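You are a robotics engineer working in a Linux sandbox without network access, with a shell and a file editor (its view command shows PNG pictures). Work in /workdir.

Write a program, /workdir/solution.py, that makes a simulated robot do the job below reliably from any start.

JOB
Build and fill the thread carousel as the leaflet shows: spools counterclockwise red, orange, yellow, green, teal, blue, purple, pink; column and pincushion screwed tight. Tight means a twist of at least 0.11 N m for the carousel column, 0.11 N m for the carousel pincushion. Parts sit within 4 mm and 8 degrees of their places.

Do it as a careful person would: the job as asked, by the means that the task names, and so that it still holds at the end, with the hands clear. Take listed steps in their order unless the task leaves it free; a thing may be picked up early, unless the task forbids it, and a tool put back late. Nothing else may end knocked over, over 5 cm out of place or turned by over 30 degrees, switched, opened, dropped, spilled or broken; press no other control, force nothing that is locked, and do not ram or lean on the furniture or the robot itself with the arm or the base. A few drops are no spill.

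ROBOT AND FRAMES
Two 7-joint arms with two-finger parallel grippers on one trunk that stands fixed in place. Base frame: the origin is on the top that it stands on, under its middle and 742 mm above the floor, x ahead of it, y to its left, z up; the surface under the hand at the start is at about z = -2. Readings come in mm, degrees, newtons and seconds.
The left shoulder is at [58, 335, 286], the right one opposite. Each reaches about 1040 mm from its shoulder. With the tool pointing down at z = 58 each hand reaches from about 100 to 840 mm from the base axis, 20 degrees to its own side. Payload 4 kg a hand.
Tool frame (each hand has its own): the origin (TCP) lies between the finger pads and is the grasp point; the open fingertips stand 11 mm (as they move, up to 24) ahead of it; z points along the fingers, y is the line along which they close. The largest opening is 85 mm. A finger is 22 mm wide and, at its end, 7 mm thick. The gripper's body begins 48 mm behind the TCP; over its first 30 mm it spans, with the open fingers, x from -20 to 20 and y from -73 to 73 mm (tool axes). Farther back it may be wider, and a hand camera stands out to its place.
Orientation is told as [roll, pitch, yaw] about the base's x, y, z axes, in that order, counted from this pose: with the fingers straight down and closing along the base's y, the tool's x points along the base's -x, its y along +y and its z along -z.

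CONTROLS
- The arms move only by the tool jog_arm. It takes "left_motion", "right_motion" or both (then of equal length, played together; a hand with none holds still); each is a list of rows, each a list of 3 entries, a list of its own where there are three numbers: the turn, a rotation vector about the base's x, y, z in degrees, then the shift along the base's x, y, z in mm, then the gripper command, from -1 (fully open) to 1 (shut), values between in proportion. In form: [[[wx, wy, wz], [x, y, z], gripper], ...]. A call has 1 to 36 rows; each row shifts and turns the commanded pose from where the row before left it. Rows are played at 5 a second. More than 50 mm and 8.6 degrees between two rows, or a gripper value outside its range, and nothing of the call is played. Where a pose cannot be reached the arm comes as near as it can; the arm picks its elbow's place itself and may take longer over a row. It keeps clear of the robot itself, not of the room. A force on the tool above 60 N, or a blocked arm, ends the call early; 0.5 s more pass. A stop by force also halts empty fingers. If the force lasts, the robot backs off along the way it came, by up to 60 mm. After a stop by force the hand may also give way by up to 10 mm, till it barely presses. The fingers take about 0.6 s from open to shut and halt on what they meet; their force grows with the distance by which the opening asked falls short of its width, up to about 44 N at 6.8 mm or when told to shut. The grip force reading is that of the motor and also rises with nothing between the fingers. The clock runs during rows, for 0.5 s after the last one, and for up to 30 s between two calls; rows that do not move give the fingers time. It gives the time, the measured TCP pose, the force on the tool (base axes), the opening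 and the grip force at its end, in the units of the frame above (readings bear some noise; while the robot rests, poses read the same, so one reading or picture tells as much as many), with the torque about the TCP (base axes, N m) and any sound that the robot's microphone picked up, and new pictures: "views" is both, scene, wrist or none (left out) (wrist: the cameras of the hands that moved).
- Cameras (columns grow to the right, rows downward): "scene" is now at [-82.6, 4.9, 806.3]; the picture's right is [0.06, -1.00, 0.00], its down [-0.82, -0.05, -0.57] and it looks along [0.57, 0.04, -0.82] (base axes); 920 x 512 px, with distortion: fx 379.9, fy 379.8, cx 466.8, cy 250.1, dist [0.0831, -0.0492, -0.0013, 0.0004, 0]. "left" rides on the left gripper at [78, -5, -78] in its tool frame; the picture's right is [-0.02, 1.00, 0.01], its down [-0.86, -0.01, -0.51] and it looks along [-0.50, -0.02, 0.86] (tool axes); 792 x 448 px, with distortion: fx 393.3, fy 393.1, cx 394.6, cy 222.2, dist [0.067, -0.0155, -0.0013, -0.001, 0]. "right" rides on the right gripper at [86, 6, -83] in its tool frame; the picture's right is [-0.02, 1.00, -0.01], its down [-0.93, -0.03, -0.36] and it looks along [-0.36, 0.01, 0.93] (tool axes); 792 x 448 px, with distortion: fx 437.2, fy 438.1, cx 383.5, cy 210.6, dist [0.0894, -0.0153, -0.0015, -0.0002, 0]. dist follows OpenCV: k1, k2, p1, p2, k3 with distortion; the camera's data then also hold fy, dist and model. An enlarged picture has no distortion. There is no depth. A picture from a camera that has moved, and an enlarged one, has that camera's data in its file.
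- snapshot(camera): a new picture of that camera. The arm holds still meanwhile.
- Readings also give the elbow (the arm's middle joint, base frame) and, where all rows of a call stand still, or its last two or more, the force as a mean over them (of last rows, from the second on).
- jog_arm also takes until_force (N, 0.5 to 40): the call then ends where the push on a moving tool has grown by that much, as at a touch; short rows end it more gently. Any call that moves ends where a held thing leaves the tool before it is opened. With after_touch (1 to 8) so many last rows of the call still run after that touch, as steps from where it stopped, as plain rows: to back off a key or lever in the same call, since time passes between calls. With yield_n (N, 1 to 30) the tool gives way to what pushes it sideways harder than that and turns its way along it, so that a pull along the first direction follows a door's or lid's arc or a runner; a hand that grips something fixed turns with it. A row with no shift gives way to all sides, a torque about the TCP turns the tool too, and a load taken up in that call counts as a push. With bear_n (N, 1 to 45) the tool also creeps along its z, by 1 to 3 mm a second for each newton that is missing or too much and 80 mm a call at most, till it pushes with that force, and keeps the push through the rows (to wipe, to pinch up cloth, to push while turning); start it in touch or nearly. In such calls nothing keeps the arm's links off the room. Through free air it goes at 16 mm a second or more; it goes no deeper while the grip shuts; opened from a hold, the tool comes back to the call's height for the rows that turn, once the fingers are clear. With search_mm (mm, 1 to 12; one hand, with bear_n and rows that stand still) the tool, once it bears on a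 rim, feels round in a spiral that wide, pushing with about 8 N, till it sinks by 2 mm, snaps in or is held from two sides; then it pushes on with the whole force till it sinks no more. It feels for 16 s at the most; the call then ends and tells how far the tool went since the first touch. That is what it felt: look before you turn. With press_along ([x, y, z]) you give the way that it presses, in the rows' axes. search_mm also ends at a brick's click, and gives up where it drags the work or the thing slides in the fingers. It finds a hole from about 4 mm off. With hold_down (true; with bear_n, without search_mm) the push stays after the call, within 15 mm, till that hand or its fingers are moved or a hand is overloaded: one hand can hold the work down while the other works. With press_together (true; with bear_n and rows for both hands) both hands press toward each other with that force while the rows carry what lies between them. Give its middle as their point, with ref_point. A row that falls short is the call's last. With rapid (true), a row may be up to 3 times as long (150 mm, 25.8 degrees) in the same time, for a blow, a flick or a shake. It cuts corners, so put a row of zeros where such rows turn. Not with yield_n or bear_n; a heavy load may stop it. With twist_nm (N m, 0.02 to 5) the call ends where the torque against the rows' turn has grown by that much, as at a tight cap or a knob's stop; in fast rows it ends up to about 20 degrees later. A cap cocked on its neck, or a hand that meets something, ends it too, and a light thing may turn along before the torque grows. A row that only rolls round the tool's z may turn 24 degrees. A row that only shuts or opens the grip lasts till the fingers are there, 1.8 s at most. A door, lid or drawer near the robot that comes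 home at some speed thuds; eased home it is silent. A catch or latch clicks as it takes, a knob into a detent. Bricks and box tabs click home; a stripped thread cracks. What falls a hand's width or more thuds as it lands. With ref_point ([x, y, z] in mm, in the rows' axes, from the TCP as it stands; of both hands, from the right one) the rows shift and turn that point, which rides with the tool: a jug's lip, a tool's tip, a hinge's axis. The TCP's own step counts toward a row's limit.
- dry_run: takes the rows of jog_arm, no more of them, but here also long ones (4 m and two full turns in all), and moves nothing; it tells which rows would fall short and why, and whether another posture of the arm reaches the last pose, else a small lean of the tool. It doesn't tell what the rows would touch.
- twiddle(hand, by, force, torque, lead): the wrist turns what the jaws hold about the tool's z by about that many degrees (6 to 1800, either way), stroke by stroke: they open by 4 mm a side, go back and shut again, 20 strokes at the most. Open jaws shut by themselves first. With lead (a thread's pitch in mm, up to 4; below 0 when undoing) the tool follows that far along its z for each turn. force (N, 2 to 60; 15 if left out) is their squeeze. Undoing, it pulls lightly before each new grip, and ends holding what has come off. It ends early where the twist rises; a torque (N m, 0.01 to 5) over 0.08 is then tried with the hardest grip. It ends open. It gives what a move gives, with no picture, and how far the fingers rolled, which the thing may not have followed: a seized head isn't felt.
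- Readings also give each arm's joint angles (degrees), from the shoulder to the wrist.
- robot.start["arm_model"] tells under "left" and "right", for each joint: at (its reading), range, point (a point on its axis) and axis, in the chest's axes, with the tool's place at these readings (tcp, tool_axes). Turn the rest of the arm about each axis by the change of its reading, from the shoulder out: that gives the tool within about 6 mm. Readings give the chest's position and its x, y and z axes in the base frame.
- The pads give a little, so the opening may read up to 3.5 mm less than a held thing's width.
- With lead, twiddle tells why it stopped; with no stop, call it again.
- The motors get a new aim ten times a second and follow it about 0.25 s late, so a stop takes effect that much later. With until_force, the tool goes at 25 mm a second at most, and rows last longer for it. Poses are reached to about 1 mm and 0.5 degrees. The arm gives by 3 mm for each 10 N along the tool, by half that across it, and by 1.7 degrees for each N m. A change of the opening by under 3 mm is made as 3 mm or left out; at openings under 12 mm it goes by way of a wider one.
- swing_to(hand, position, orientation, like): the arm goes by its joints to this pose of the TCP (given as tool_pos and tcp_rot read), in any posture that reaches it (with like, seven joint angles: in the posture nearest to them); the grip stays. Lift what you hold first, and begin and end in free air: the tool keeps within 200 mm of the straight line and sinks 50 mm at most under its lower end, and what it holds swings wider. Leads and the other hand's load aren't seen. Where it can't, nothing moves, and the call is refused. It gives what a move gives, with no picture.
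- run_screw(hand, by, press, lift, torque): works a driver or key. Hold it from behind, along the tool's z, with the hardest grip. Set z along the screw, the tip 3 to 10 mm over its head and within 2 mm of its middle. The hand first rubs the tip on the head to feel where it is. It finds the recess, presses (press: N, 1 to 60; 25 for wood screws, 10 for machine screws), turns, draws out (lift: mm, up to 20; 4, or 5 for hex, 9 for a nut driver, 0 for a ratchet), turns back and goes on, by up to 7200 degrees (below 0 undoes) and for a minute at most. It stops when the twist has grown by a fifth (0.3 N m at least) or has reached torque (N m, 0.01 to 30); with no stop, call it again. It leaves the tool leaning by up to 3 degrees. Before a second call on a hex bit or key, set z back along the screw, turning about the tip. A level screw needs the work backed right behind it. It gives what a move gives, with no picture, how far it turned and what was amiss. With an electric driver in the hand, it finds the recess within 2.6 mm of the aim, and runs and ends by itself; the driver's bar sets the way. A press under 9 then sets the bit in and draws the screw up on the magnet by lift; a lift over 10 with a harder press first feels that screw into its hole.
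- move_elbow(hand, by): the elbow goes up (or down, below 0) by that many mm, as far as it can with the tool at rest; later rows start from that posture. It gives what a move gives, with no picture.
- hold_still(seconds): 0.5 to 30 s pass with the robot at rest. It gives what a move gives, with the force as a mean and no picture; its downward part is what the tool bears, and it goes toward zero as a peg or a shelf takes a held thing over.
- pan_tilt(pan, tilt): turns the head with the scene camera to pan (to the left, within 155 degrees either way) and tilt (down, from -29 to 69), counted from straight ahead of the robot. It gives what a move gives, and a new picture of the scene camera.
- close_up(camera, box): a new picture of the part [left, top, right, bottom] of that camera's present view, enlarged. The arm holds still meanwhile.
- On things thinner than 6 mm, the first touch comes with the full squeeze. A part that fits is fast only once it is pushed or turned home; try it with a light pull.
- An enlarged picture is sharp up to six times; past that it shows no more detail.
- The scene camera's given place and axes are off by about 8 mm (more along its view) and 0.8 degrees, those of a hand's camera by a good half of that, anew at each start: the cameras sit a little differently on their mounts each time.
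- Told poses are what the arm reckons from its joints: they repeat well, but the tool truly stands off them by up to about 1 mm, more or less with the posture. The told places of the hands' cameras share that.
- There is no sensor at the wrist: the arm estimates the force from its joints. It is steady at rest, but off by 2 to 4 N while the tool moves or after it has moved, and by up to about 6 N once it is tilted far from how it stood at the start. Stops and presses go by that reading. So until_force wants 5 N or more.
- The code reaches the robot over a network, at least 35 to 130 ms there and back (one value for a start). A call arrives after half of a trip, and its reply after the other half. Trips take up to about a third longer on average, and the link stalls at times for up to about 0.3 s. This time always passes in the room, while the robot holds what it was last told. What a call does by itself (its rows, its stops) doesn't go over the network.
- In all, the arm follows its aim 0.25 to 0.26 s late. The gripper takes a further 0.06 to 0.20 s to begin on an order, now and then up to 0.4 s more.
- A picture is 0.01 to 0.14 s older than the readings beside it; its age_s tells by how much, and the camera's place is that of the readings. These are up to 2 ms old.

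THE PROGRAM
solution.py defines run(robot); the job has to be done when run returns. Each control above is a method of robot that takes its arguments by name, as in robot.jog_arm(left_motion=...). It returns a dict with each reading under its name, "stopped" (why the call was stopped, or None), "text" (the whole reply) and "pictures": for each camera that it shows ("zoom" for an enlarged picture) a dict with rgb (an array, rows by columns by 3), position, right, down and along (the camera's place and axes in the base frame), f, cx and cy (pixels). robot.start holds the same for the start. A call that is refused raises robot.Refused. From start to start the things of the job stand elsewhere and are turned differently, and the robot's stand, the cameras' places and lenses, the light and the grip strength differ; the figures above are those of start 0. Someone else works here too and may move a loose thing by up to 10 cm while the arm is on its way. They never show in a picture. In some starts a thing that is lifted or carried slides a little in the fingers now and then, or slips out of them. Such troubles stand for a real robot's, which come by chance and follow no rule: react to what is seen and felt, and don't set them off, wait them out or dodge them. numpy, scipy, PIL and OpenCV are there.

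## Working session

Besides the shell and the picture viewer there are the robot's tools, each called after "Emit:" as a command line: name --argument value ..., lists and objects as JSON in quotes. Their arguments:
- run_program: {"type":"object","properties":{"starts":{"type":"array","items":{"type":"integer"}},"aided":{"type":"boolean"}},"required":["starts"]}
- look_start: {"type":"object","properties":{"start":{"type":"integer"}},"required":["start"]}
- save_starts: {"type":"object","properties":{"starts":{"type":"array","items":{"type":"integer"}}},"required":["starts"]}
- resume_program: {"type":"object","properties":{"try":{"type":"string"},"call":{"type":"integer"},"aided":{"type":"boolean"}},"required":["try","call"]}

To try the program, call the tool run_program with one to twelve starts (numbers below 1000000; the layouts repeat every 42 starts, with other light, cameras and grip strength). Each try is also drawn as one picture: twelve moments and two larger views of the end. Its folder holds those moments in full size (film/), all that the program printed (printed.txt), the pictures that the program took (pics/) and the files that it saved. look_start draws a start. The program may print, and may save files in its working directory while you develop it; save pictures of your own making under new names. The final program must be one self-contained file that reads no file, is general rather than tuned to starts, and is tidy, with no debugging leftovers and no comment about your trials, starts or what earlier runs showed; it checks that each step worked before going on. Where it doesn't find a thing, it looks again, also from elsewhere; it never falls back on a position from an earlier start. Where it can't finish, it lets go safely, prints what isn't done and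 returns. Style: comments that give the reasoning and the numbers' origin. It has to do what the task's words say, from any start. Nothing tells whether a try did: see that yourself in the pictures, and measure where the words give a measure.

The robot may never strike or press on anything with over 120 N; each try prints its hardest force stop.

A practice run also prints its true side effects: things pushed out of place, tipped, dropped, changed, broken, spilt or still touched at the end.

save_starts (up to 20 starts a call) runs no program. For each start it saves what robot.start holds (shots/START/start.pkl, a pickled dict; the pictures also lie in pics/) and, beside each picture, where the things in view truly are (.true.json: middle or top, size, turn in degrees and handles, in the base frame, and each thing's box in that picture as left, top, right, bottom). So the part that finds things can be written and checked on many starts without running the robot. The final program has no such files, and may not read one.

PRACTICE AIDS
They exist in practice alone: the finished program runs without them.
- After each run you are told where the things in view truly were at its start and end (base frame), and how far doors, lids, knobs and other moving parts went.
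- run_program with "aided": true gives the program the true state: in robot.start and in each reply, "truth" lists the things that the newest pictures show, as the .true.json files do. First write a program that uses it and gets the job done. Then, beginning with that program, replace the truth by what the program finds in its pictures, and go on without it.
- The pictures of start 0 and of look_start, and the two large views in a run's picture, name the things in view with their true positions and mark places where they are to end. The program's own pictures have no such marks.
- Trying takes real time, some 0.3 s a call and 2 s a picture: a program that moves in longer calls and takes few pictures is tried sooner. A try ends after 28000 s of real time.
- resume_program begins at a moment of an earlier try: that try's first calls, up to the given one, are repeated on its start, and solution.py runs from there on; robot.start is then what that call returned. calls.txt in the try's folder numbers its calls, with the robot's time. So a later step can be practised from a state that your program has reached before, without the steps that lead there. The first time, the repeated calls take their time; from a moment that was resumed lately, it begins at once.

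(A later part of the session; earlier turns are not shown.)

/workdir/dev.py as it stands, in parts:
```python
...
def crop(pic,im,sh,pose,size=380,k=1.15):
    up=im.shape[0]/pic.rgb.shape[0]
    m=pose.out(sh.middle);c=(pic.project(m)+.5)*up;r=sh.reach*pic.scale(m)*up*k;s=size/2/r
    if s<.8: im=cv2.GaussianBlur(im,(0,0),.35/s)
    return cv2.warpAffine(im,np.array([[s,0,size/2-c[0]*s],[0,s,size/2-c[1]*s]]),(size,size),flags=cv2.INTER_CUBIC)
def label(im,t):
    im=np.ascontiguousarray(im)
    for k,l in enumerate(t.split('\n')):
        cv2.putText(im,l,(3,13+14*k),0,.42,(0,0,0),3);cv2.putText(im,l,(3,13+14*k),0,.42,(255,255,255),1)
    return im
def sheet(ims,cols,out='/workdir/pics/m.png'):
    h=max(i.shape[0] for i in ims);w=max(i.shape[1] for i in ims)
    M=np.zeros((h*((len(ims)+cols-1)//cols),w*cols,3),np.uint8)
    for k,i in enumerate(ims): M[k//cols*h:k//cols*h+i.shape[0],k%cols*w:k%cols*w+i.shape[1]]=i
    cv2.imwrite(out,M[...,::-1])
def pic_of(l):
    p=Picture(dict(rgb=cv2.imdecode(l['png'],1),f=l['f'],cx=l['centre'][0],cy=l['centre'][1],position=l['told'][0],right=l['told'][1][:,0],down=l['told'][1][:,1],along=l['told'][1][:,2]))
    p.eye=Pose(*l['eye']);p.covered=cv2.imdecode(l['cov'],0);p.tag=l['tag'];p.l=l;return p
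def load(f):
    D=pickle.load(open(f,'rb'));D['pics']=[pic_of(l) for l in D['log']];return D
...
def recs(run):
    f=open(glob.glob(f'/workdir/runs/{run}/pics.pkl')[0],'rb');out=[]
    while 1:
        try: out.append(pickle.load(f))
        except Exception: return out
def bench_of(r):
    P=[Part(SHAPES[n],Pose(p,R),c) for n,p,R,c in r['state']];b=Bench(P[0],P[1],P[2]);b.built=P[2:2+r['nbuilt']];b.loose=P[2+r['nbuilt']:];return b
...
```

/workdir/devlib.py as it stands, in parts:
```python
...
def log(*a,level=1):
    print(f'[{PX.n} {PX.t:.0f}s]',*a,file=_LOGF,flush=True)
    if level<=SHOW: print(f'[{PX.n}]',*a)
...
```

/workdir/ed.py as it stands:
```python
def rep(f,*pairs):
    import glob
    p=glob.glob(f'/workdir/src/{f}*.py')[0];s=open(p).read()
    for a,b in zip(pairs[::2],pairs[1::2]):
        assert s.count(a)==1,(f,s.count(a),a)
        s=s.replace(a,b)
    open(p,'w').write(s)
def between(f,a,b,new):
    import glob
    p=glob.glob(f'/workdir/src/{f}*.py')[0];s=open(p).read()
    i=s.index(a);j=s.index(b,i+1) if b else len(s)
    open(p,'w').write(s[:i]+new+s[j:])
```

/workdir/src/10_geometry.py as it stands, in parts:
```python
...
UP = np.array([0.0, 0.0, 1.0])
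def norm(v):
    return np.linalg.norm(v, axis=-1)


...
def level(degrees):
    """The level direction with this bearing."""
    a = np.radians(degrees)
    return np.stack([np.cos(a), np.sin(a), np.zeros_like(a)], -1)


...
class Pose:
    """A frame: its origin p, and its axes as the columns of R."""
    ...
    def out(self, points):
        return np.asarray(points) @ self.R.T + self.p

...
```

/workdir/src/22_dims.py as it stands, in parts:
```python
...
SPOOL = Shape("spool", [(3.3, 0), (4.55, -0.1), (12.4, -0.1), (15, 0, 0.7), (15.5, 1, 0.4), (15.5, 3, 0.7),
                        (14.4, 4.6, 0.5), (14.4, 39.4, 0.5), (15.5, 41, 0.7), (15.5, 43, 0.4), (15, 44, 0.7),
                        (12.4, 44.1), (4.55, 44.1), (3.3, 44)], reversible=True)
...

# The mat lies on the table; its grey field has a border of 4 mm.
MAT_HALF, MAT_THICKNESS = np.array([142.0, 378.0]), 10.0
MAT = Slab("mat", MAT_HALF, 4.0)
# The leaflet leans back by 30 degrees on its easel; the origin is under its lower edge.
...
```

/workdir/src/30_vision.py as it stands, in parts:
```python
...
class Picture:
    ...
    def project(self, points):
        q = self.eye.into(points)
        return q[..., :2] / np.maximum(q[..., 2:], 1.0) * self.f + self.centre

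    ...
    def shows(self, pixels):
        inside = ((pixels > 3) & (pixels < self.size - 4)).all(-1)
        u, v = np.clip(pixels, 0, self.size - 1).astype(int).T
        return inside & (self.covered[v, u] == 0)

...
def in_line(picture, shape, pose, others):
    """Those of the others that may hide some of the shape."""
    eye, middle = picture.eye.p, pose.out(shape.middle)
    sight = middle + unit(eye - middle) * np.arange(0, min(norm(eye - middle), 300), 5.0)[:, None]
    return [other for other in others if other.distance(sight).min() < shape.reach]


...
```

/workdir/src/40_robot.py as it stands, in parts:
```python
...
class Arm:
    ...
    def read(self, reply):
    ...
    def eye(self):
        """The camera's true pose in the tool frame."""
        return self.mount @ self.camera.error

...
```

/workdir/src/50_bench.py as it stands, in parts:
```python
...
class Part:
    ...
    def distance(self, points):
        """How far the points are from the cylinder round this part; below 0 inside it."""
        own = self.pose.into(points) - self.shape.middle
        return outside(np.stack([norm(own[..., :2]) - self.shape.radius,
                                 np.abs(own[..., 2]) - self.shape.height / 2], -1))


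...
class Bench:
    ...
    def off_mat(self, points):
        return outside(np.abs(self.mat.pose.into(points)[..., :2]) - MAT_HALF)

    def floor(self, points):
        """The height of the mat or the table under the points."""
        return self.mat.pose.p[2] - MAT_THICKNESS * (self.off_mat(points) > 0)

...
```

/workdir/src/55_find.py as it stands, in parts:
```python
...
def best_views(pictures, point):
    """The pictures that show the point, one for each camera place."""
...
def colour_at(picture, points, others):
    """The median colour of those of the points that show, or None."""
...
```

View /workdir/pics/m.png

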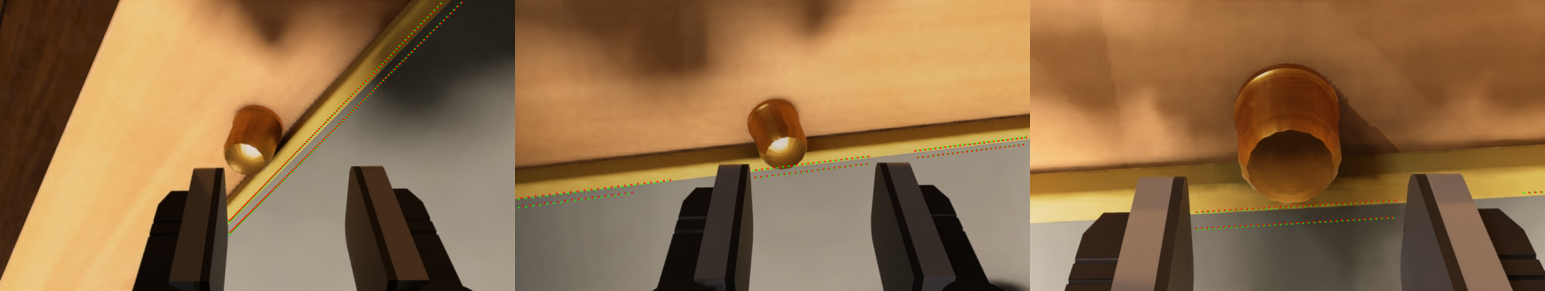

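```bash
cd /workdir && cat > t17.py <<'E'
exec(open('dev.py').read())
rows=[]
for s in (0,3,6,7,10,11,12,13,15,17,18,19):
    R=recs(f'023_start{s}');r=[x for x in R if x['tag']=='survey'][0]
    b=bench_of(r);P=[pic_of(l) for l in r['pics']][7:]
    off=np.arange(-15,20,.25);row=[]
    for ax,sg in ((0,1),(0,-1),(1,1),(1,-1)):
        along=np.arange(-.9,.9,.01)*MAT_HALF[1-ax]
        pts=np.zeros((len(along),len(off),3));pts[...,ax]=sg*(MAT_HALF[ax]+off);pts[...,1-ax]=along[:,None]
        S=[]
        for p in P:
            px=p.project(b.mat.pose.out(pts));ok=p.shows(px.reshape(-1,2)).reshape(px.shape[:2]).all(1)
            if ok.any(): S.append(cv2.remap(p.rgb,px[ok].astype(np.float32),None,cv2.INTER_LINEAR))
        m=np.median(np.vstack(S),0).astype(np.uint8)
        im=cv2.resize(m[None],(280,26),interpolation=cv2.INTER_NEAREST)
        for k in range(0,280,40): im[:5 if k!=120 else 12,k]=(255,0,0)
        row.append(im)
    rows+=row
sheet(rows,4)
E
timeout 500 python3 t17.py
```

```text
(no output)
```

View /workdir/pics/m.png

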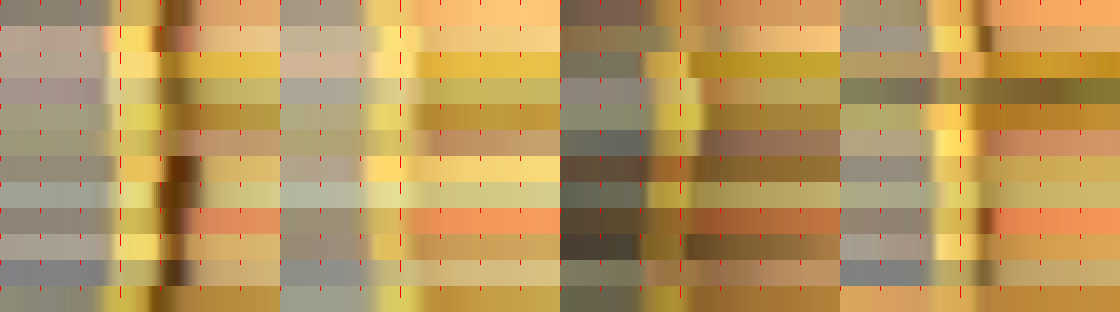

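```bash
cd /workdir && python3 - <<'E'
from ed import *
rep('22','its grey field has a border of 4 mm','its grey field has a border of 6 mm','[142.0, 378.0]','[145.0, 380.0]','MAT_HALF, 4.0','MAT_HALF, 6.0')
rep('50','''        return self.mat.pose.p[2] - MAT_THICKNESS * (self.off_mat(points) > 0)''','''        return self.mat.pose.p[2] - MAT_THICKNESS * (self.off_mat(points) > 1.5)''',
'"""The height of the mat or the table under the points."""','"""The height of the mat or the table under the points. The mat\'s edge is known to 1.5 mm."""')
E
cat > t18.py <<'E'
exec(open('dev.py').read())
import os
out=[]
around = level(np.arange(0, 360, 10))
lab = np.vstack([around * r + UP * z for r in (7.5, 9.5) for z in (-0.3, 44.3)])
thr = np.vstack([around * 14.6 + UP * z for z in range(10, 35, 3)])
rim = np.vstack([around * r + UP * z for r in (13.6,14.0) for z in (-0.3, 44.3)])
for d in sorted(glob.glob('runs/019*')+glob.glob('runs/020*')+glob.glob('runs/023*')):
    R=recs(d[5:]);last=None
    for r in R:
        if not (r['tag']=='survey' or r['tag'].startswith('inspect') and 'spool' in r['tag']): continue
        b=bench_of(r);T=[t for t in r['truth'] if 'spool' in t['name']]
        S=[p for p in b.loose if p.shape is SPOOL]
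        if len(T)!=8 or not S: continue
        P=[pic_of(l) for l in r['pics']]
        if r['tag']=='survey':
            if len(S)==last: continue
            last=len(S);P=P[1:]
        else:
            S=[min(S,key=lambda p:norm(p.pose.p-r['fit'][1]))];S[0].pose=Pose(*r['fit'][1:])
        mat = b.mat.pose.out([(x, y, 0) for x in range(-130, 131, 5) for y in range(-360, 361, 5)])
        G={}
        for p in S:
            k=np.argmin([norm(np.array(t['centre'])-p.middle) for t in T])
            for pic in best_views(P,p.middle):
                if id(pic) not in G: G[id(pic)]=colour_at(pic,mat[np.min([q.distance(mat) for q in b.parts],0)>10],[])
                o=in_line(pic,SPOOL,p.pose,b.parts)
                out.append(dict(run=d[5:],n=r['n'],tag=r['tag'][:3],k=k,tilt=p.pose.tilt,head=pic.eye.p[2]>700,grey=G[id(pic)],c=[colour_at(pic,p.pose.out(q),o) for q in (lab,thr,rim)],im=crop(pic,pic.rgb,SPOOL,p.pose,64)))
pickle.dump(out,open('data/col.pkl','wb'));print(len(out))
E
timeout 550 python3 t18.py; python3 - <<'E'
exec(open('/workdir/dev.py').read())
D=pickle.load(open('/workdir/data/col.pkl','rb'))
cols=[(255,0,0),(255,140,0),(220,220,0),(0,200,0),(0,200,200),(60,60,255),(170,0,255),(255,150,200)]
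ims=[]
for ref in ('grey','rim'):
  for j in (0,1):
    for head in (True,False):
        im=np.zeros((380,380,3),np.uint8)
        for d in D:
            c=d['c'][j];g=d['grey'] if ref=='grey' else d['c'][2]
            if d['head']!=head or c is None or g is None: continue
            l=np.log(c/g);x,y=l[0]-l[1],l[2]-l[1]
            cv2.circle(im,(int(130+x*110),int(190-y*110)),4 if d['tilt']>45 else 1,cols[d['k']],1)
        ims.append(label(im,f"{'lab thr'.split()[j]}/{ref} head={head}"))
sheet(ims,4)
E
```

```text
957
```

View /workdir/pics/m.png

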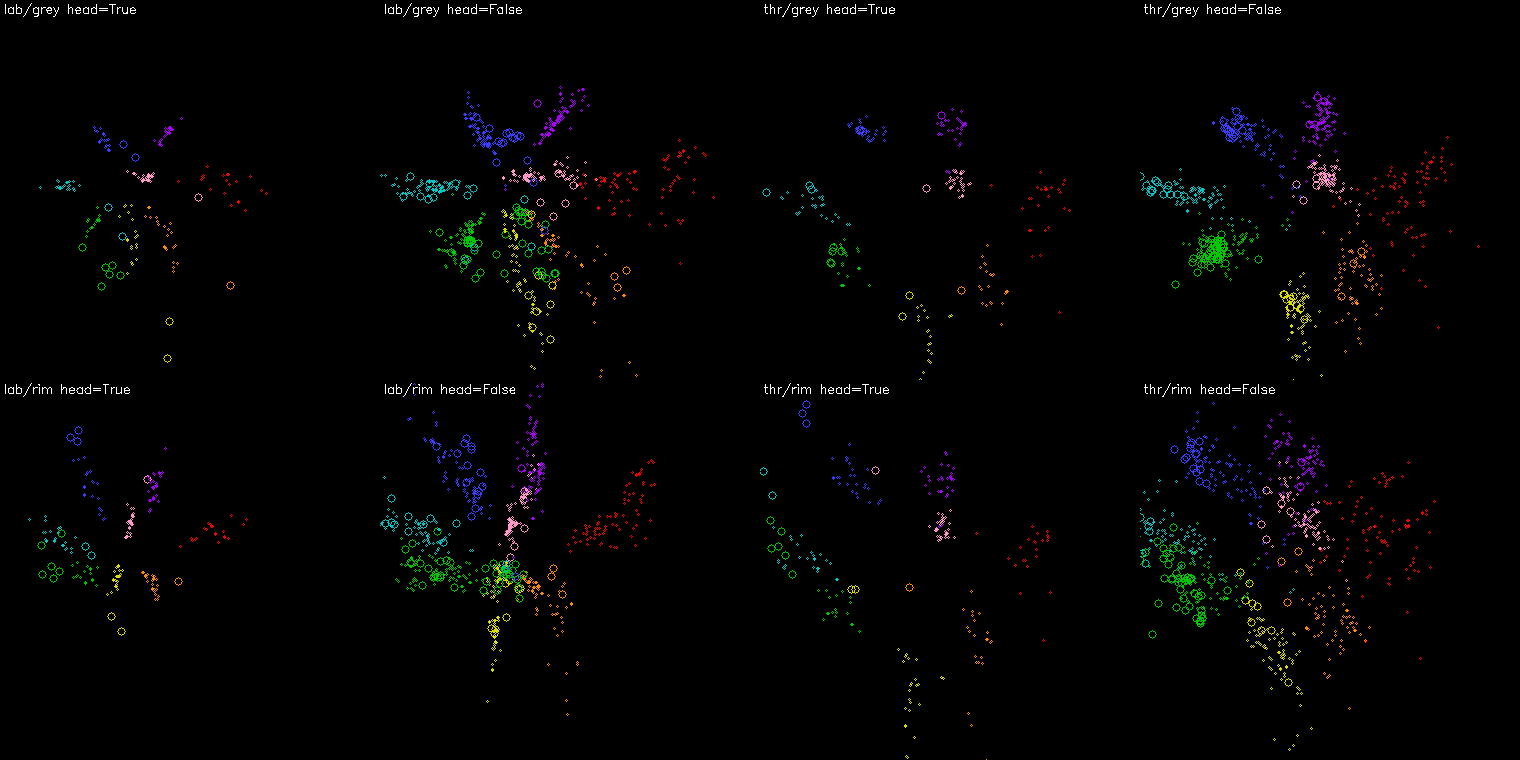

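```bash
cd /workdir; ls; wc -l src/*
```

```text
__pycache__
build.sh
data
dev.py
devlib.py
ed.py
mon.log
mon.sh
mont.py
pics
rect.py
runs
sh.py
shots
showtruth.py
solution.py
src
start0
t1.py
t10.py
t11.py
t12.py
t13.py
t14.py
t15.py
t16.py
t17.py
t18.py
t2.py
t3.py
t4.py
t5.py
t6.py
t7.py
t8.py
t9.py
tail_final.py
tail_full.py
tail_grip.py
tail_sv.py
tail_x.py
tr.sh
tune.py
    9 src/00_head.py
   87 src/10_geometry.py
  140 src/20_shapes.py
   37 src/22_dims.py
  230 src/30_vision.py
  291 src/40_robot.py
  100 src/50_bench.py
  184 src/55_find.py
  144 src/60_plan.py
  148 src/70_job.py
  122 src/75_handle.py
  309 src/80_build.py
 1801 total
```

```bash
cd /workdir; cat src/00_head* src/10_* src/20_* src/22_* src/30_*
```

```text
"""Builds and fills the thread carousel."""
import itertools

import cv2
import numpy as np
from scipy.optimize import least_squares, linear_sum_assignment
from scipy.spatial.transform import Rotation

def log(*a, level=1): print(*a) #DEV

# ---------------------------------------------------------------- geometry

UP = np.array([0.0, 0.0, 1.0])


def norm(v):
    return np.linalg.norm(v, axis=-1)


def unit(v):
    v = np.asarray(v, float)
    return v / np.maximum(norm(v), 1e-12)[..., None]


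def level(degrees):
    """The level direction with this bearing."""
    a = np.radians(degrees)
    return np.stack([np.cos(a), np.sin(a), np.zeros_like(a)], -1)


def bearing(v):
    return np.degrees(np.arctan2(v[1], v[0]))


def wrap(degrees):
    return (degrees + 180.0) % 360.0 - 180.0


def turn(rotvec):
    """The rotation matrix of a rotation vector in degrees."""
    return cv2.Rodrigues(np.radians(np.asarray(rotvec, float)))[0]


def rotvec_of(matrix):
    return Rotation.from_matrix(matrix).as_rotvec(degrees=True)


def angle(a, b):
    return np.degrees(np.arccos(np.clip(unit(a) @ unit(b), -1.0, 1.0)))


def swing(a, b):
    """The rotation vector of the least turn that takes direction a to b."""
    axis = np.cross(a, b)
    if norm(axis) < 1e-9:
        axis = np.cross(a, [0.6, 0.8, 0.0])
    return unit(axis) * angle(a, b)


class Pose:
    """A frame: its origin p, and its axes as the columns of R."""

    def __init__(self, p=(0.0, 0.0, 0.0), R=np.eye(3)):
        self.p = np.array(p, float)
        self.R = R

    def __matmul__(self, other):
        return Pose(self.out(other.p), self.R @ other.R)

    def inverse(self):
        return Pose(-self.p @ self.R, self.R.T)

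    def out(self, points):
        return np.asarray(points) @ self.R.T + self.p

    def into(self, points):
        return (np.asarray(points) - self.p) @ self.R

    def shifted(self, by):
        return Pose(self.p + by, self.R)

    def turned(self, rotvec, about):
        R = turn(rotvec)
        return Pose(about + R @ (self.p - about), R @ self.R)

    def spun(self, degrees):
        return Pose(self.p, self.R @ turn(UP * degrees))

    @property
    def axis(self):
        return self.R[:, 2]

    @property
    def tilt(self):
        return angle(self.axis, UP)


# ---------------------------------------------------------------- the parts

class Shape:
    """A part made of turned bodies, in its own frame (z up its axis, 0 at its foot).

    A profile lists (radius, height) from the foot's inside, outwards, up and in again.
    A third number weighs how plainly that rim shows as a line (1 if left out).
    `pegs` are further bodies, each as (x, y, profile).
    """

    def __init__(self, name, profile, pegs=(), period=0, reversible=False):
        self.name, self.profile, self.pegs = name, profile, list(pegs)
        self.period, self.reversible = period, reversible
        rims, walls = [], []
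        for x, y, points in [(0.0, 0.0, profile), *pegs]:
            rz = np.array([p[:2] for p in points], float)
            normals = unit(np.diff(rz, axis=0)[:, ::-1] * [1, -1])
            below, above = np.vstack([normals[:1], normals]), np.vstack([normals, normals[-1:]])
            rims += [(x, y, *p[:2], (*p, 1.0)[2], *a, *b) for p, a, b in zip(points, below, above)]
            walls += [(x, y, *a, *b) for a, b in zip(rz, np.roll(rz, -1, 0))]
        self.rims, self.walls = np.array(rims), np.array(walls)
        self.radius, self.height = self.rims[:, 2].max(), self.rims[:, 3].max()
        self.middle = UP * self.height / 2
        self.reach = np.hypot(self.radius, self.height / 2)
        self.skin = self._skin(3.0 if self.radius < 30 else 5.0)

    def carrying(self, loads):
        """This shape together with others, each given with the place of its foot."""
        bodies = [(x, y, [(r, height + z, *weight) for r, height, *weight in shape.profile])
                  for shape, (x, y, z) in loads]
        return Shape(self.name, self.profile, self.pegs + bodies, self.period)

    def _skin(self, step):
        """Points all over the surface, for clearances."""
        points = []
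        for x, y, r0, z0, r1, z1 in self.walls:
            count = int(np.ceil(np.hypot(r1 - r0, z1 - z0) / step))
            for share in np.arange(count) / max(count, 1):
                r, z = r0 + share * (r1 - r0), z0 + share * (z1 - z0)
                around = np.linspace(0, 360, int(2 * np.pi * r / step) + 3, endpoint=False)
                points.append(level(around) * r + [x, y, z])
        return np.vstack(points)

    def hides(self, points, eye):
        """Which of the points (own frame) this shape hides from the eye: rays against cones."""
        x, y, r0, z0, r1, z1 = self.walls.T
        ray = eye - points
        px, py, pz = points[:, :1] - x, points[:, 1:2] - y, points[:, 2:]
        dz = np.where(np.abs(ray[:, 2:]) < 1e-3, 1e-3, ray[:, 2:])
        # At the share s of a wall's length, the ray is at the wall's height for t = t0 + s t1.
        t0, t1 = (z0 - pz) / dz, (z1 - z0) / dz
        ax, ay, bx, by = px + t0 * ray[:, :1], py + t0 * ray[:, 1:2], t1 * ray[:, :1], t1 * ray[:, 1:2]
        a = bx * bx + by * by - (r1 - r0) ** 2
        b = ax * bx + ay * by - r0 * (r1 - r0)
        square = b * b - a * (ax * ax + ay * ay - r0 * r0)
        root, a = np.sqrt(np.maximum(square, 0)), np.where(np.abs(a) < 1e-9, 1e-9, a)
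        hidden = False
        for s in ((-b + root) / a, (-b - root) / a):
            t = t0 + s * t1
            hidden = hidden | (square > 0) & (s >= 0) & (s <= 1) & (t > 0) & (t < 1)
        return hidden.any(1)

    def outline(self, eye, step):
        """The lines seen from the eye (own frame), as points, tangents and weights."""
        rims = self.rims[self.rims[:, 2] > 0]
        counts = np.maximum(6, 2 * np.pi * rims[:, 2] / step).astype(int)
        x, y, r, z, weight, ar, az, br, bz = np.repeat(rims, counts, 0).T
        out = level(np.concatenate([np.arange(n) * 360.0 / n for n in counts]))
        points = [out * r[:, None] + np.c_[x, y, z]]
        tangents = [out[:, [1, 0, 2]] * [-1, 1, 0]]
        below, above = out * ar[:, None] + UP * az[:, None], out * br[:, None] + UP * bz[:, None]
        normals = [unit(below + above)]
        # Even a smooth rim shows where the surface turns away from the eye.
        fold = (below * (eye - points[0])).sum(1) * (above * (eye - points[0])).sum(1) < 0
        weights = [np.maximum(weight, 0.6 * fold)]
        # A wall shows as the two lines along which the sight grazes it.
        x, y, r0, z0, r1, z1 = self.walls[self.walls[:, 5] - self.walls[:, 3] > 1.5].T
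        slope = (r1 - r0) / (z1 - z0)
        cosine = (r0 + slope * (eye[2] - z0)) / (np.hypot(eye[0] - x, eye[1] - y) + 1e-9)
        counts = np.where(np.abs(cosine) < 0.9, np.round((z1 - z0) * norm(unit(eye)[:2]) / step), 0)
        i = np.repeat(np.arange(len(x)), counts.astype(int))
        rise = (np.arange(len(i)) - np.searchsorted(i, i) + 0.5) / counts[i] * (z1 - z0)[i]
        for side in (-1, 1):
            out = level(np.degrees(np.arctan2(eye[1] - y, eye[0] - x)[i] + side * np.arccos(cosine[i])))
            points.append(out * (r0[i] + slope[i] * rise)[:, None] + np.c_[x[i], y[i], z0[i] + rise])
            tangents.append(unit(out * slope[i, None] + UP))
            normals.append(out)
            weights.append(np.ones(len(i)))
        points, tangents, normals, weights = map(np.concatenate, (points, tangents, normals, weights))
        seen = weights > 0
        seen[seen] = ~self.hides((points + 0.05 * normals)[seen], eye)
        return points[seen], tangents[seen], weights[seen]

    def lowest(self, R):
        """The height of the lowest point over the origin, when turned by R."""
        x, y, r, z = self.rims[:, :4].T
        return np.min(np.c_[x, y, z] @ R[2] - r * np.hypot(R[2, 0], R[2, 1]))


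class Wire:
    """A thing known by its straight edges, given as chains of corners."""

    period = 360

    def __init__(self, name, *chains):
        self.name = name
        self.edges = np.array([pair for chain in chains for pair in zip(chain, chain[1:])], float)
        self.middle = self.edges.mean((0, 1))
        self.reach = norm(self.edges - self.middle).max()
        self.skin = self.outline(None, 3.0)[0]

    def outline(self, eye, step):
        lines = [np.linspace(a, b, int(norm(b - a) / step) + 2) for a, b in self.edges]
        tangents = np.concatenate([unit(np.gradient(line, axis=0)) for line in lines])
        return np.concatenate(lines), tangents, np.ones(len(tangents))


class Slab(Wire):
    """A level rectangle with a border. It hides what stands low behind it."""

    def __init__(self, name, half, border):
        signs = np.array([(1, 1), (-1, 1), (-1, -1), (1, -1), (1, 1)])
        super().__init__(name, *(np.c_[signs * (half - inset), np.zeros(5)] for inset in (0, border)))
        self.half, self.radius, self.height = half, self.reach, 0.0

    def hides(self, points, eye):
        crossing = points + (eye - points) * points[:, 2:] / (points[:, 2:] - eye[2])
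        return (points[:, 2] < -2) & (np.abs(crossing[:, :2]) < self.half).all(1)


def circle_of(profile, radius, bearings):
    return [(*(level(b) * radius)[:2], profile) for b in bearings]


def stud(top):
    """The end of a 10 mm spindle: 12 mm of M8 thread, both steps chamfered."""
    return [(5, top - 13, 0.5), (4, top - 12, 0.5), (3.9, top - 1.2, 0.5), (3, top), (0, top)]


# Sizes in mm, measured on the parts with calibrated hand cameras.
BORE = 5.3
BASE = Shape("base", [(0, 0), (70, 0, 0.3), (70, 10), (66, 14, 0), (58, 15), (54, 20), (5, 20, 0.3), *stud(75)])
RING = Shape("bearing ring", [(BORE, 0, 0.5), (16, 0, 0.5), (17, 1), (17, 11), (16, 12, 0.5), (BORE, 12)],
             reversible=True)
LARGE = Shape("large turntable",
              [(BORE, 0, 0.3), (89, 0, 0), (90, 1, 0.4), (90, 7), (89, 8, 0.6), (20, 8, 0.2), (18, 10, 0),
               (18, 29), (17, 30, 0.6), (BORE, 30, 2)],
              circle_of([(2.9, 8, 0.4), (2.9, 38.8, 0.7), (1.75, 40, 0.7), (0, 40)], 68, range(0, 360, 45)),
              period=45)
SPOOL = Shape("spool", [(3.3, 0), (4.55, -0.1), (12.4, -0.1), (15, 0, 0.7), (15.5, 1, 0.4), (15.5, 3, 0.7),
                        (14.4, 4.6, 0.5), (14.4, 39.4, 0.5), (15.5, 41, 0.7), (15.5, 43, 0.4), (15, 44, 0.7),
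                        (12.4, 44.1), (4.55, 44.1), (3.3, 44)], reversible=True)
COLUMN = Shape("column", [(4, 0), (12, 0, 0.3), (13, 1, 0.7), (13, 18, 0.1), (11.3, 20, 0), (13, 22, 0.5),
                          (13, 49), (12, 50, 0.7), (5, 50, 0.5), *stud(106)])
SMALL = Shape("small turntable",
              [(BORE, 0, 0.3), (59, 0, 0), (60, 1, 0.4), (60, 7), (59, 8, 0.6), (20, 8, 0.2), (18, 10, 0),
               (18, 27), (17, 28, 0.6), (BORE, 28, 2)],
              circle_of([(2.7, 8, 0.4), (2.7, 24, 0.7), (1.7, 25, 0.7), (0, 25)], 44, (0, 120, 240))
              + circle_of([(6.2, 8, 0.4), (6.2, 22), (4.2, 24, 0.7), (0, 24)], 44, (60, 180, 300)),
              period=120)
BOBBIN = Shape("bobbin", [(3, 0), (10.5, 0), (10.5, 1, 0.5), (9.7, 1, 0.4), (9.7, 11, 0.4), (10.5, 11, 0.5),
                          (10.5, 12), (3, 12)], reversible=True)
THIMBLE = Shape("thimble", [(7, 0), (10.1, 0, 0.7), (10.2, 2.2, 0.7), (9.4, 2.8, 0), (9, 17.1, 0),
                            (7.45, 20.8, 0.7), (0, 22)])
COLLAR = Shape("collar", [(BORE, 0), (10, 0, 0.7), (11, 1), (11, 15), (10, 16, 0.7), (BORE, 16)], reversible=True)
CUSHION = Shape("pincushion", [(4, 0), (21.2, 0, 0.3), (22.2, 1), (22.2, 15, 0.7), (21.2, 16, 0.5), (19, 16, 0),
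                               (23.9, 22.5, 0), (22.4, 29, 0), (16.8, 34, 0), (9, 36.2, 0), (0, 36.2)])


# The mat lies on the table; its grey field has a border of 6 mm.
MAT_HALF, MAT_THICKNESS = np.array([145.0, 380.0]), 10.0
MAT = Slab("mat", MAT_HALF, 6.0)
# The leaflet leans back by 30 degrees on its easel; the origin is under its lower edge.
EASEL_HALF, EASEL_HEIGHT = 212.0, 266.0
EASEL = Wire("easel", [(0, 212, 4), (-152, 212, 266), (-152, -212, 266), (0, -212, 4), (0, 212, 4)],
             [(-80, 212, 3), (-192, 212, 3), (-192, -212, 3), (-80, -212, 3)])

# ---------------------------------------------------------------- seeing

FAINT = 0.015  # slope of log brightness per pixel that just stands out from the grain


class Picture:
    """An enlarged picture: a plain pinhole view from the pose `eye` (right, down, along)."""

    def __init__(self, data, error=Pose()):
        self.rgb = data["rgb"]
        self.f, self.centre = data["f"], np.array([data["cx"], data["cy"]])
        self.size = np.array(self.rgb.shape[1::-1])
        self.told = camera_pose(data)
        self.eye = self.told @ error
        self.covered = np.zeros(self.rgb.shape[:2], np.uint8)
        self._tones, self._strokes = {}, {}

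    def project(self, points):
        q = self.eye.into(points)
        return q[..., :2] / np.maximum(q[..., 2:], 1.0) * self.f + self.centre

    def ray(self, pixels):
        q = (np.asarray(pixels) - self.centre) / self.f
        return q @ self.eye.R[:, :2].T + self.eye.axis

    def on_level(self, pixels, z):
        ray = self.ray(pixels)
        return self.eye.p + ray * (z - self.eye.p[2]) / ray[..., 2:]

    def scale(self, point):
        """Pixels to the millimetre at that point."""
        return self.f / max(self.eye.into(point)[2], 1.0)

    def shows(self, pixels):
        inside = ((pixels > 3) & (pixels < self.size - 4)).all(-1)
        u, v = np.clip(pixels, 0, self.size - 1).astype(int).T
        return inside & (self.covered[v, u] == 0)

    def cover(self, points):
        """Marks what lies behind a convex body with these corners as not to be used."""
        hull = cv2.convexHull(np.clip(self.project(points), -2e4, 2e4).astype(np.int32))
        cv2.fillConvexPoly(self.covered, hull, 1)

    def tones(self, shrink=1):
        """Log brightness, so that an edge counts the same in the shade as in the light."""
        if shrink not in self._tones:
            smooth = cv2.GaussianBlur(self.rgb.astype(np.float32), (0, 0), 0.5 * shrink + 0.3)
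            self._tones[shrink] = np.log(smooth + 30.0)
        return self._tones[shrink]

    def strokes(self, shrink, faint=FAINT):
        """Edge directions as doubled angles, of length 1 on a clear edge, on a coarser grid."""
        if (shrink, faint) not in self._strokes:
            tones = self.tones(shrink)[::shrink, ::shrink]
            gx, gy = (cv2.Scharr(tones, -1, *d) / 32 for d in ((1, 0), (0, 1)))
            field = np.dstack([(gx * gx - gy * gy).mean(2), 2 * (gx * gy).mean(2)])
            field /= (gx * gx + gy * gy).mean(2)[..., None] + shrink * faint ** 2
            field[self.covered[::shrink, ::shrink] > 0] = 0
            self._strokes[shrink, faint] = field
        return self._strokes[shrink, faint]


def camera_pose(data):
    axes = np.array([data["right"], data["down"], data["along"]]).T
    return Pose(data["position"], Rotation.from_matrix(axes).as_matrix())


def trace(picture, shape, pose, spacing, others=()):
    """The shape's lines in the picture: own points, pixels, normals and weights."""
    step = spacing / picture.scale(pose.out(shape.middle))
    own, tangents, weights = shape.outline(pose.into(picture.eye.p), step)
    points = pose.out(own)
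    pixels = picture.project(points)
    along = picture.project(pose.out(own + 0.01 * step * tangents)) - pixels
    seen = picture.shows(pixels)
    for other in others:
        seen[seen] = ~other.shape.hides(other.pose.into(points[seen]), other.pose.into(picture.eye.p))
    weights = weights * np.minimum(norm(along) / (0.01 * spacing), 1.0)
    return own[seen], pixels[seen], unit(along[seen, ::-1] * [1, -1]), weights[seen]


def in_line(picture, shape, pose, others):
    """Those of the others that may hide some of the shape."""
    eye, middle = picture.eye.p, pose.out(shape.middle)
    sight = middle + unit(eye - middle) * np.arange(0, min(norm(eye - middle), 300), 5.0)[:, None]
    return [other for other in others if other.distance(sight).min() < shape.reach]


def edges_across(picture, pixels, normals, span):
    """Up to five edges on each normal within `span` pixels: their offsets and how sure (0..1)."""
    shrink = max(1, int(span / 10))
    offsets = np.arange(-int(span / shrink) - 2, int(span / shrink) + 3) * shrink
    tangents = normals[:, ::-1] * [1, -1]
    line = pixels[:, None] + offsets[:, None] * normals[:, None]
    left, mid, right = (
        cv2.remap(picture.tones(shrink), (line + k * shrink * tangents[:, None]).astype(np.float32),
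                  None, cv2.INTER_LINEAR, borderMode=cv2.BORDER_REPLICATE) for k in (-1.5, 0, 1.5))
    mean = (left + mid + right) / 3
    across = (((mean[:, 2:] - mean[:, :-2]) / 2) ** 2).mean(2)
    along = (((right - left)[:, 1:-1] / 3) ** 2).mean(2)
    slope = np.sqrt(across)
    a, b, c = slope[:, :-2], slope[:, 1:-1], slope[:, 2:]
    sure = (across / (across + 8 * along + FAINT ** 2))[:, 1:-1] ** 2 * ((b > a) & (b >= c))
    where = offsets[2:-2] + shrink * np.clip((c - a) / (2 * (2 * b - a - c) + 1e-9), -0.5, 0.5)
    best = np.argsort(-sure / (1 + np.abs(where) / span), 1)[:, :5]
    return np.take_along_axis(where, best, 1), np.take_along_axis(sure, best, 1)


class Fit:
    """A pose found in pictures. `score` is the share of the shape's lines that lie on edges,
    `length` how much line was in view (mm), and `matches` holds the matched points
    with their normals, their places along these, the trust in them and their weights."""

    def __init__(self, shape, pose, score=0.0, length=0.0, matches=()):
        self.shape, self.pose, self.score, self.length, self.matches = shape, pose, score, length, matches

    @property
    def pin_score(self):
        """The score of a turntable's pins and their loads alone: all that is over the disc and outside the hub."""
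        if not self.matches:
            return 0.0
        own, _, _, trust, weights = self.matches
        pins = (own[:, 2] > 8.5) & (norm(own[:, :2]) > 28)
        return trust[pins].sum() / (weights[pins].sum() + 5)


def refine(pictures, shape, pose, slack=2.0, tilt=20.0, height=20.0, others=(), prior=None):
    """Draws the shape's lines onto the edges of the pictures, from up to `slack` mm away.

    `tilt` (degrees) and `height` (mm) tell how far the pose is expected to differ in these
    from `prior`, which is the starting pose unless given.
    """
    prior = prior or pose
    stiffness = np.diag(1 / np.array([tilt, tilt, 30.0, 30.0, 30.0, height]) ** 2)
    finest = max(picture.scale(pose.out(shape.middle)) for picture in pictures)
    hiding = [in_line(picture, shape, pose, others) for picture in pictures]
    rounds = max(2, int(np.log2(max(slack * finest, 1.0))) + 1)
    for blur in np.geomspace(slack, 1.0 / finest, rounds).tolist() + [1.0 / finest]:
        middle = pose.out(shape.middle)
        found = []
        for picture, others in zip(pictures, hiding):
            scale = picture.scale(middle)
            spacing = np.clip(scale * shape.reach / 30, 3.0, 8.0)
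            own, pixels, normals, weights = trace(picture, shape, pose, spacing, others)
            if len(own) < 12:
                continue
            width = max(blur * scale, 1.0)
            points = pose.out(own)
            q = picture.eye.into(points)
            pull = np.c_[normals, -(normals * q[:, :2]).sum(1) / q[:, 2]] * picture.f / q[:, 2:]
            pull = pull @ picture.eye.R.T
            jacobian = np.c_[np.radians(np.cross(points - middle, pull)), pull]
            found.append((jacobian, *edges_across(picture, pixels, normals, 2.5 * width), weights,
                          np.full(len(own), width), weights * spacing / scale,
                          own, normals, (pixels * normals).sum(1)))
        if not found:
            return Fit(shape, pose)
        jacobian, offsets, sure, weights, widths, lengths, own, normals, places = map(np.concatenate, zip(*found))
        drift = np.r_[swing(prior.axis, pose.axis), middle - prior.out(shape.middle)]
        step = np.zeros(6)
        for narrowing in (1.0, 1.0, 0.85, 0.85, 0.7, 0.7):
            width = np.maximum(widths * narrowing, 1.0)
            near = sure * np.exp(-0.5 * ((offsets - (jacobian @ step)[:, None]) / width[:, None]) ** 2)
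            aim = (near * offsets).sum(1) / (near.sum(1) + 1e-9)
            trust = weights * near.max(1)
            # Neighbouring points share their errors, so a point counts as a tenth of a measurement.
            weighted = jacobian.T * (0.1 * trust / width ** 2)
            step = np.linalg.solve(weighted @ jacobian + stiffness, weighted @ aim - stiffness @ drift)
        if not shape.period:
            step[:3] -= pose.axis * (step[:3] @ pose.axis)
        pose = pose.turned(step[:3], middle).shifted(step[3:])
    return Fit(shape, pose, trust.sum() / weights.sum(), lengths.sum(), (own, normals, places + aim, trust, weights))


def sweep(picture, shape, pose, span, grain, others=()):
    """Slides the shape's lines over the picture by up to `span` mm, in steps of about
    `grain` mm. Gives the map of their agreement with its edges, and its step in pixels."""
    scale = picture.scale(pose.out(shape.middle))
    shrink = max(1, int(round(scale * grain)))
    reach = int(span * scale / shrink) + 1
    _, pixels, normals, weights = trace(picture, shape, pose, 1.5 * shrink, others)
    if len(pixels) < 12:
        return np.zeros((1, 1)), shrink
    cells = np.round(pixels / shrink).astype(int)
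    low, high = cells.min(0), cells.max(0) + 1
    stencil = np.zeros((*(high - low)[::-1], 2), np.float32)
    nx, ny = normals.T
    np.add.at(stencil, tuple((cells - low).T[::-1]), np.c_[nx * nx - ny * ny, 2 * nx * ny] * weights[:, None])
    field = cv2.copyMakeBorder(picture.strokes(shrink), *[reach + 1] * 4, cv2.BORDER_CONSTANT)
    window = field[low[1] + 1:high[1] + 2 * reach + 1, low[0] + 1:high[0] + 2 * reach + 1]
    return cv2.matchTemplate(window, stencil, cv2.TM_CCORR) / weights.sum(), shrink


def slide(picture, shape, pose, span, grain=1.0, others=()):
    """The best agreement of a sweep, and the pose, at the same height, that has it."""
    agreement, shrink = sweep(picture, shape, pose, span, grain, others)
    _, best, _, cell = cv2.minMaxLoc(agreement)
    middle = pose.out(shape.middle)
    pixel = picture.project(middle) + (np.array(cell) - len(agreement) // 2) * shrink
    return best, pose.shifted(picture.on_level(pixel, middle[2]) - middle)


def locate(pictures, shape, guesses, span, grain=1.5, best=3, others=(), **priors):
    """The best fit from these guesses, each up to `span` mm off; they are sifted in the first picture."""
    hiding = in_line(pictures[0], shape, guesses[0], others)
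    tries = sorted((slide(pictures[0], shape, guess, span, grain, hiding) for guess in guesses), key=lambda t: -t[0])
    fits = [refine(pictures, shape, pose, 2 * grain, others=others, **priors) for _, pose in tries[:best]]
    return max(fits, key=lambda fit: fit.score)


def calibrate(sightings, error, leeway):
    """Finds a camera's mounting error from fits of things at known places.

    `sightings` lists (picture, fit, place). All places may be off together by about `leeway` mm.
    Gives the error, that shift, and the worst picture's mean miss in mm.
    """
    def misses(x):
        for picture, fit, place in sightings:
            picture.eye = picture.told @ Pose(x[:3], turn(x[3:6]))
            own, normals, places, trust, _ = fit.matches
            pixels = picture.project(place.out(own) + x[6:])
            yield ((pixels * normals).sum(1) - places) * np.sqrt(trust) / picture.scale(place.p)

    # The cameras sit within about 8 mm and 0.8 degrees of their told poses.
    spread = np.repeat([8.0, 0.8, leeway], 3)
    start = np.r_[error.p, rotvec_of(error.R), 0, 0, 0]
    x = least_squares(lambda x: np.concatenate([*misses(x), 0.5 * x / spread]), start, loss="soft_l1").x
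    return Pose(x[:3], turn(x[3:6])), x[6:], max(np.abs(miss).mean() for miss in misses(x))
```

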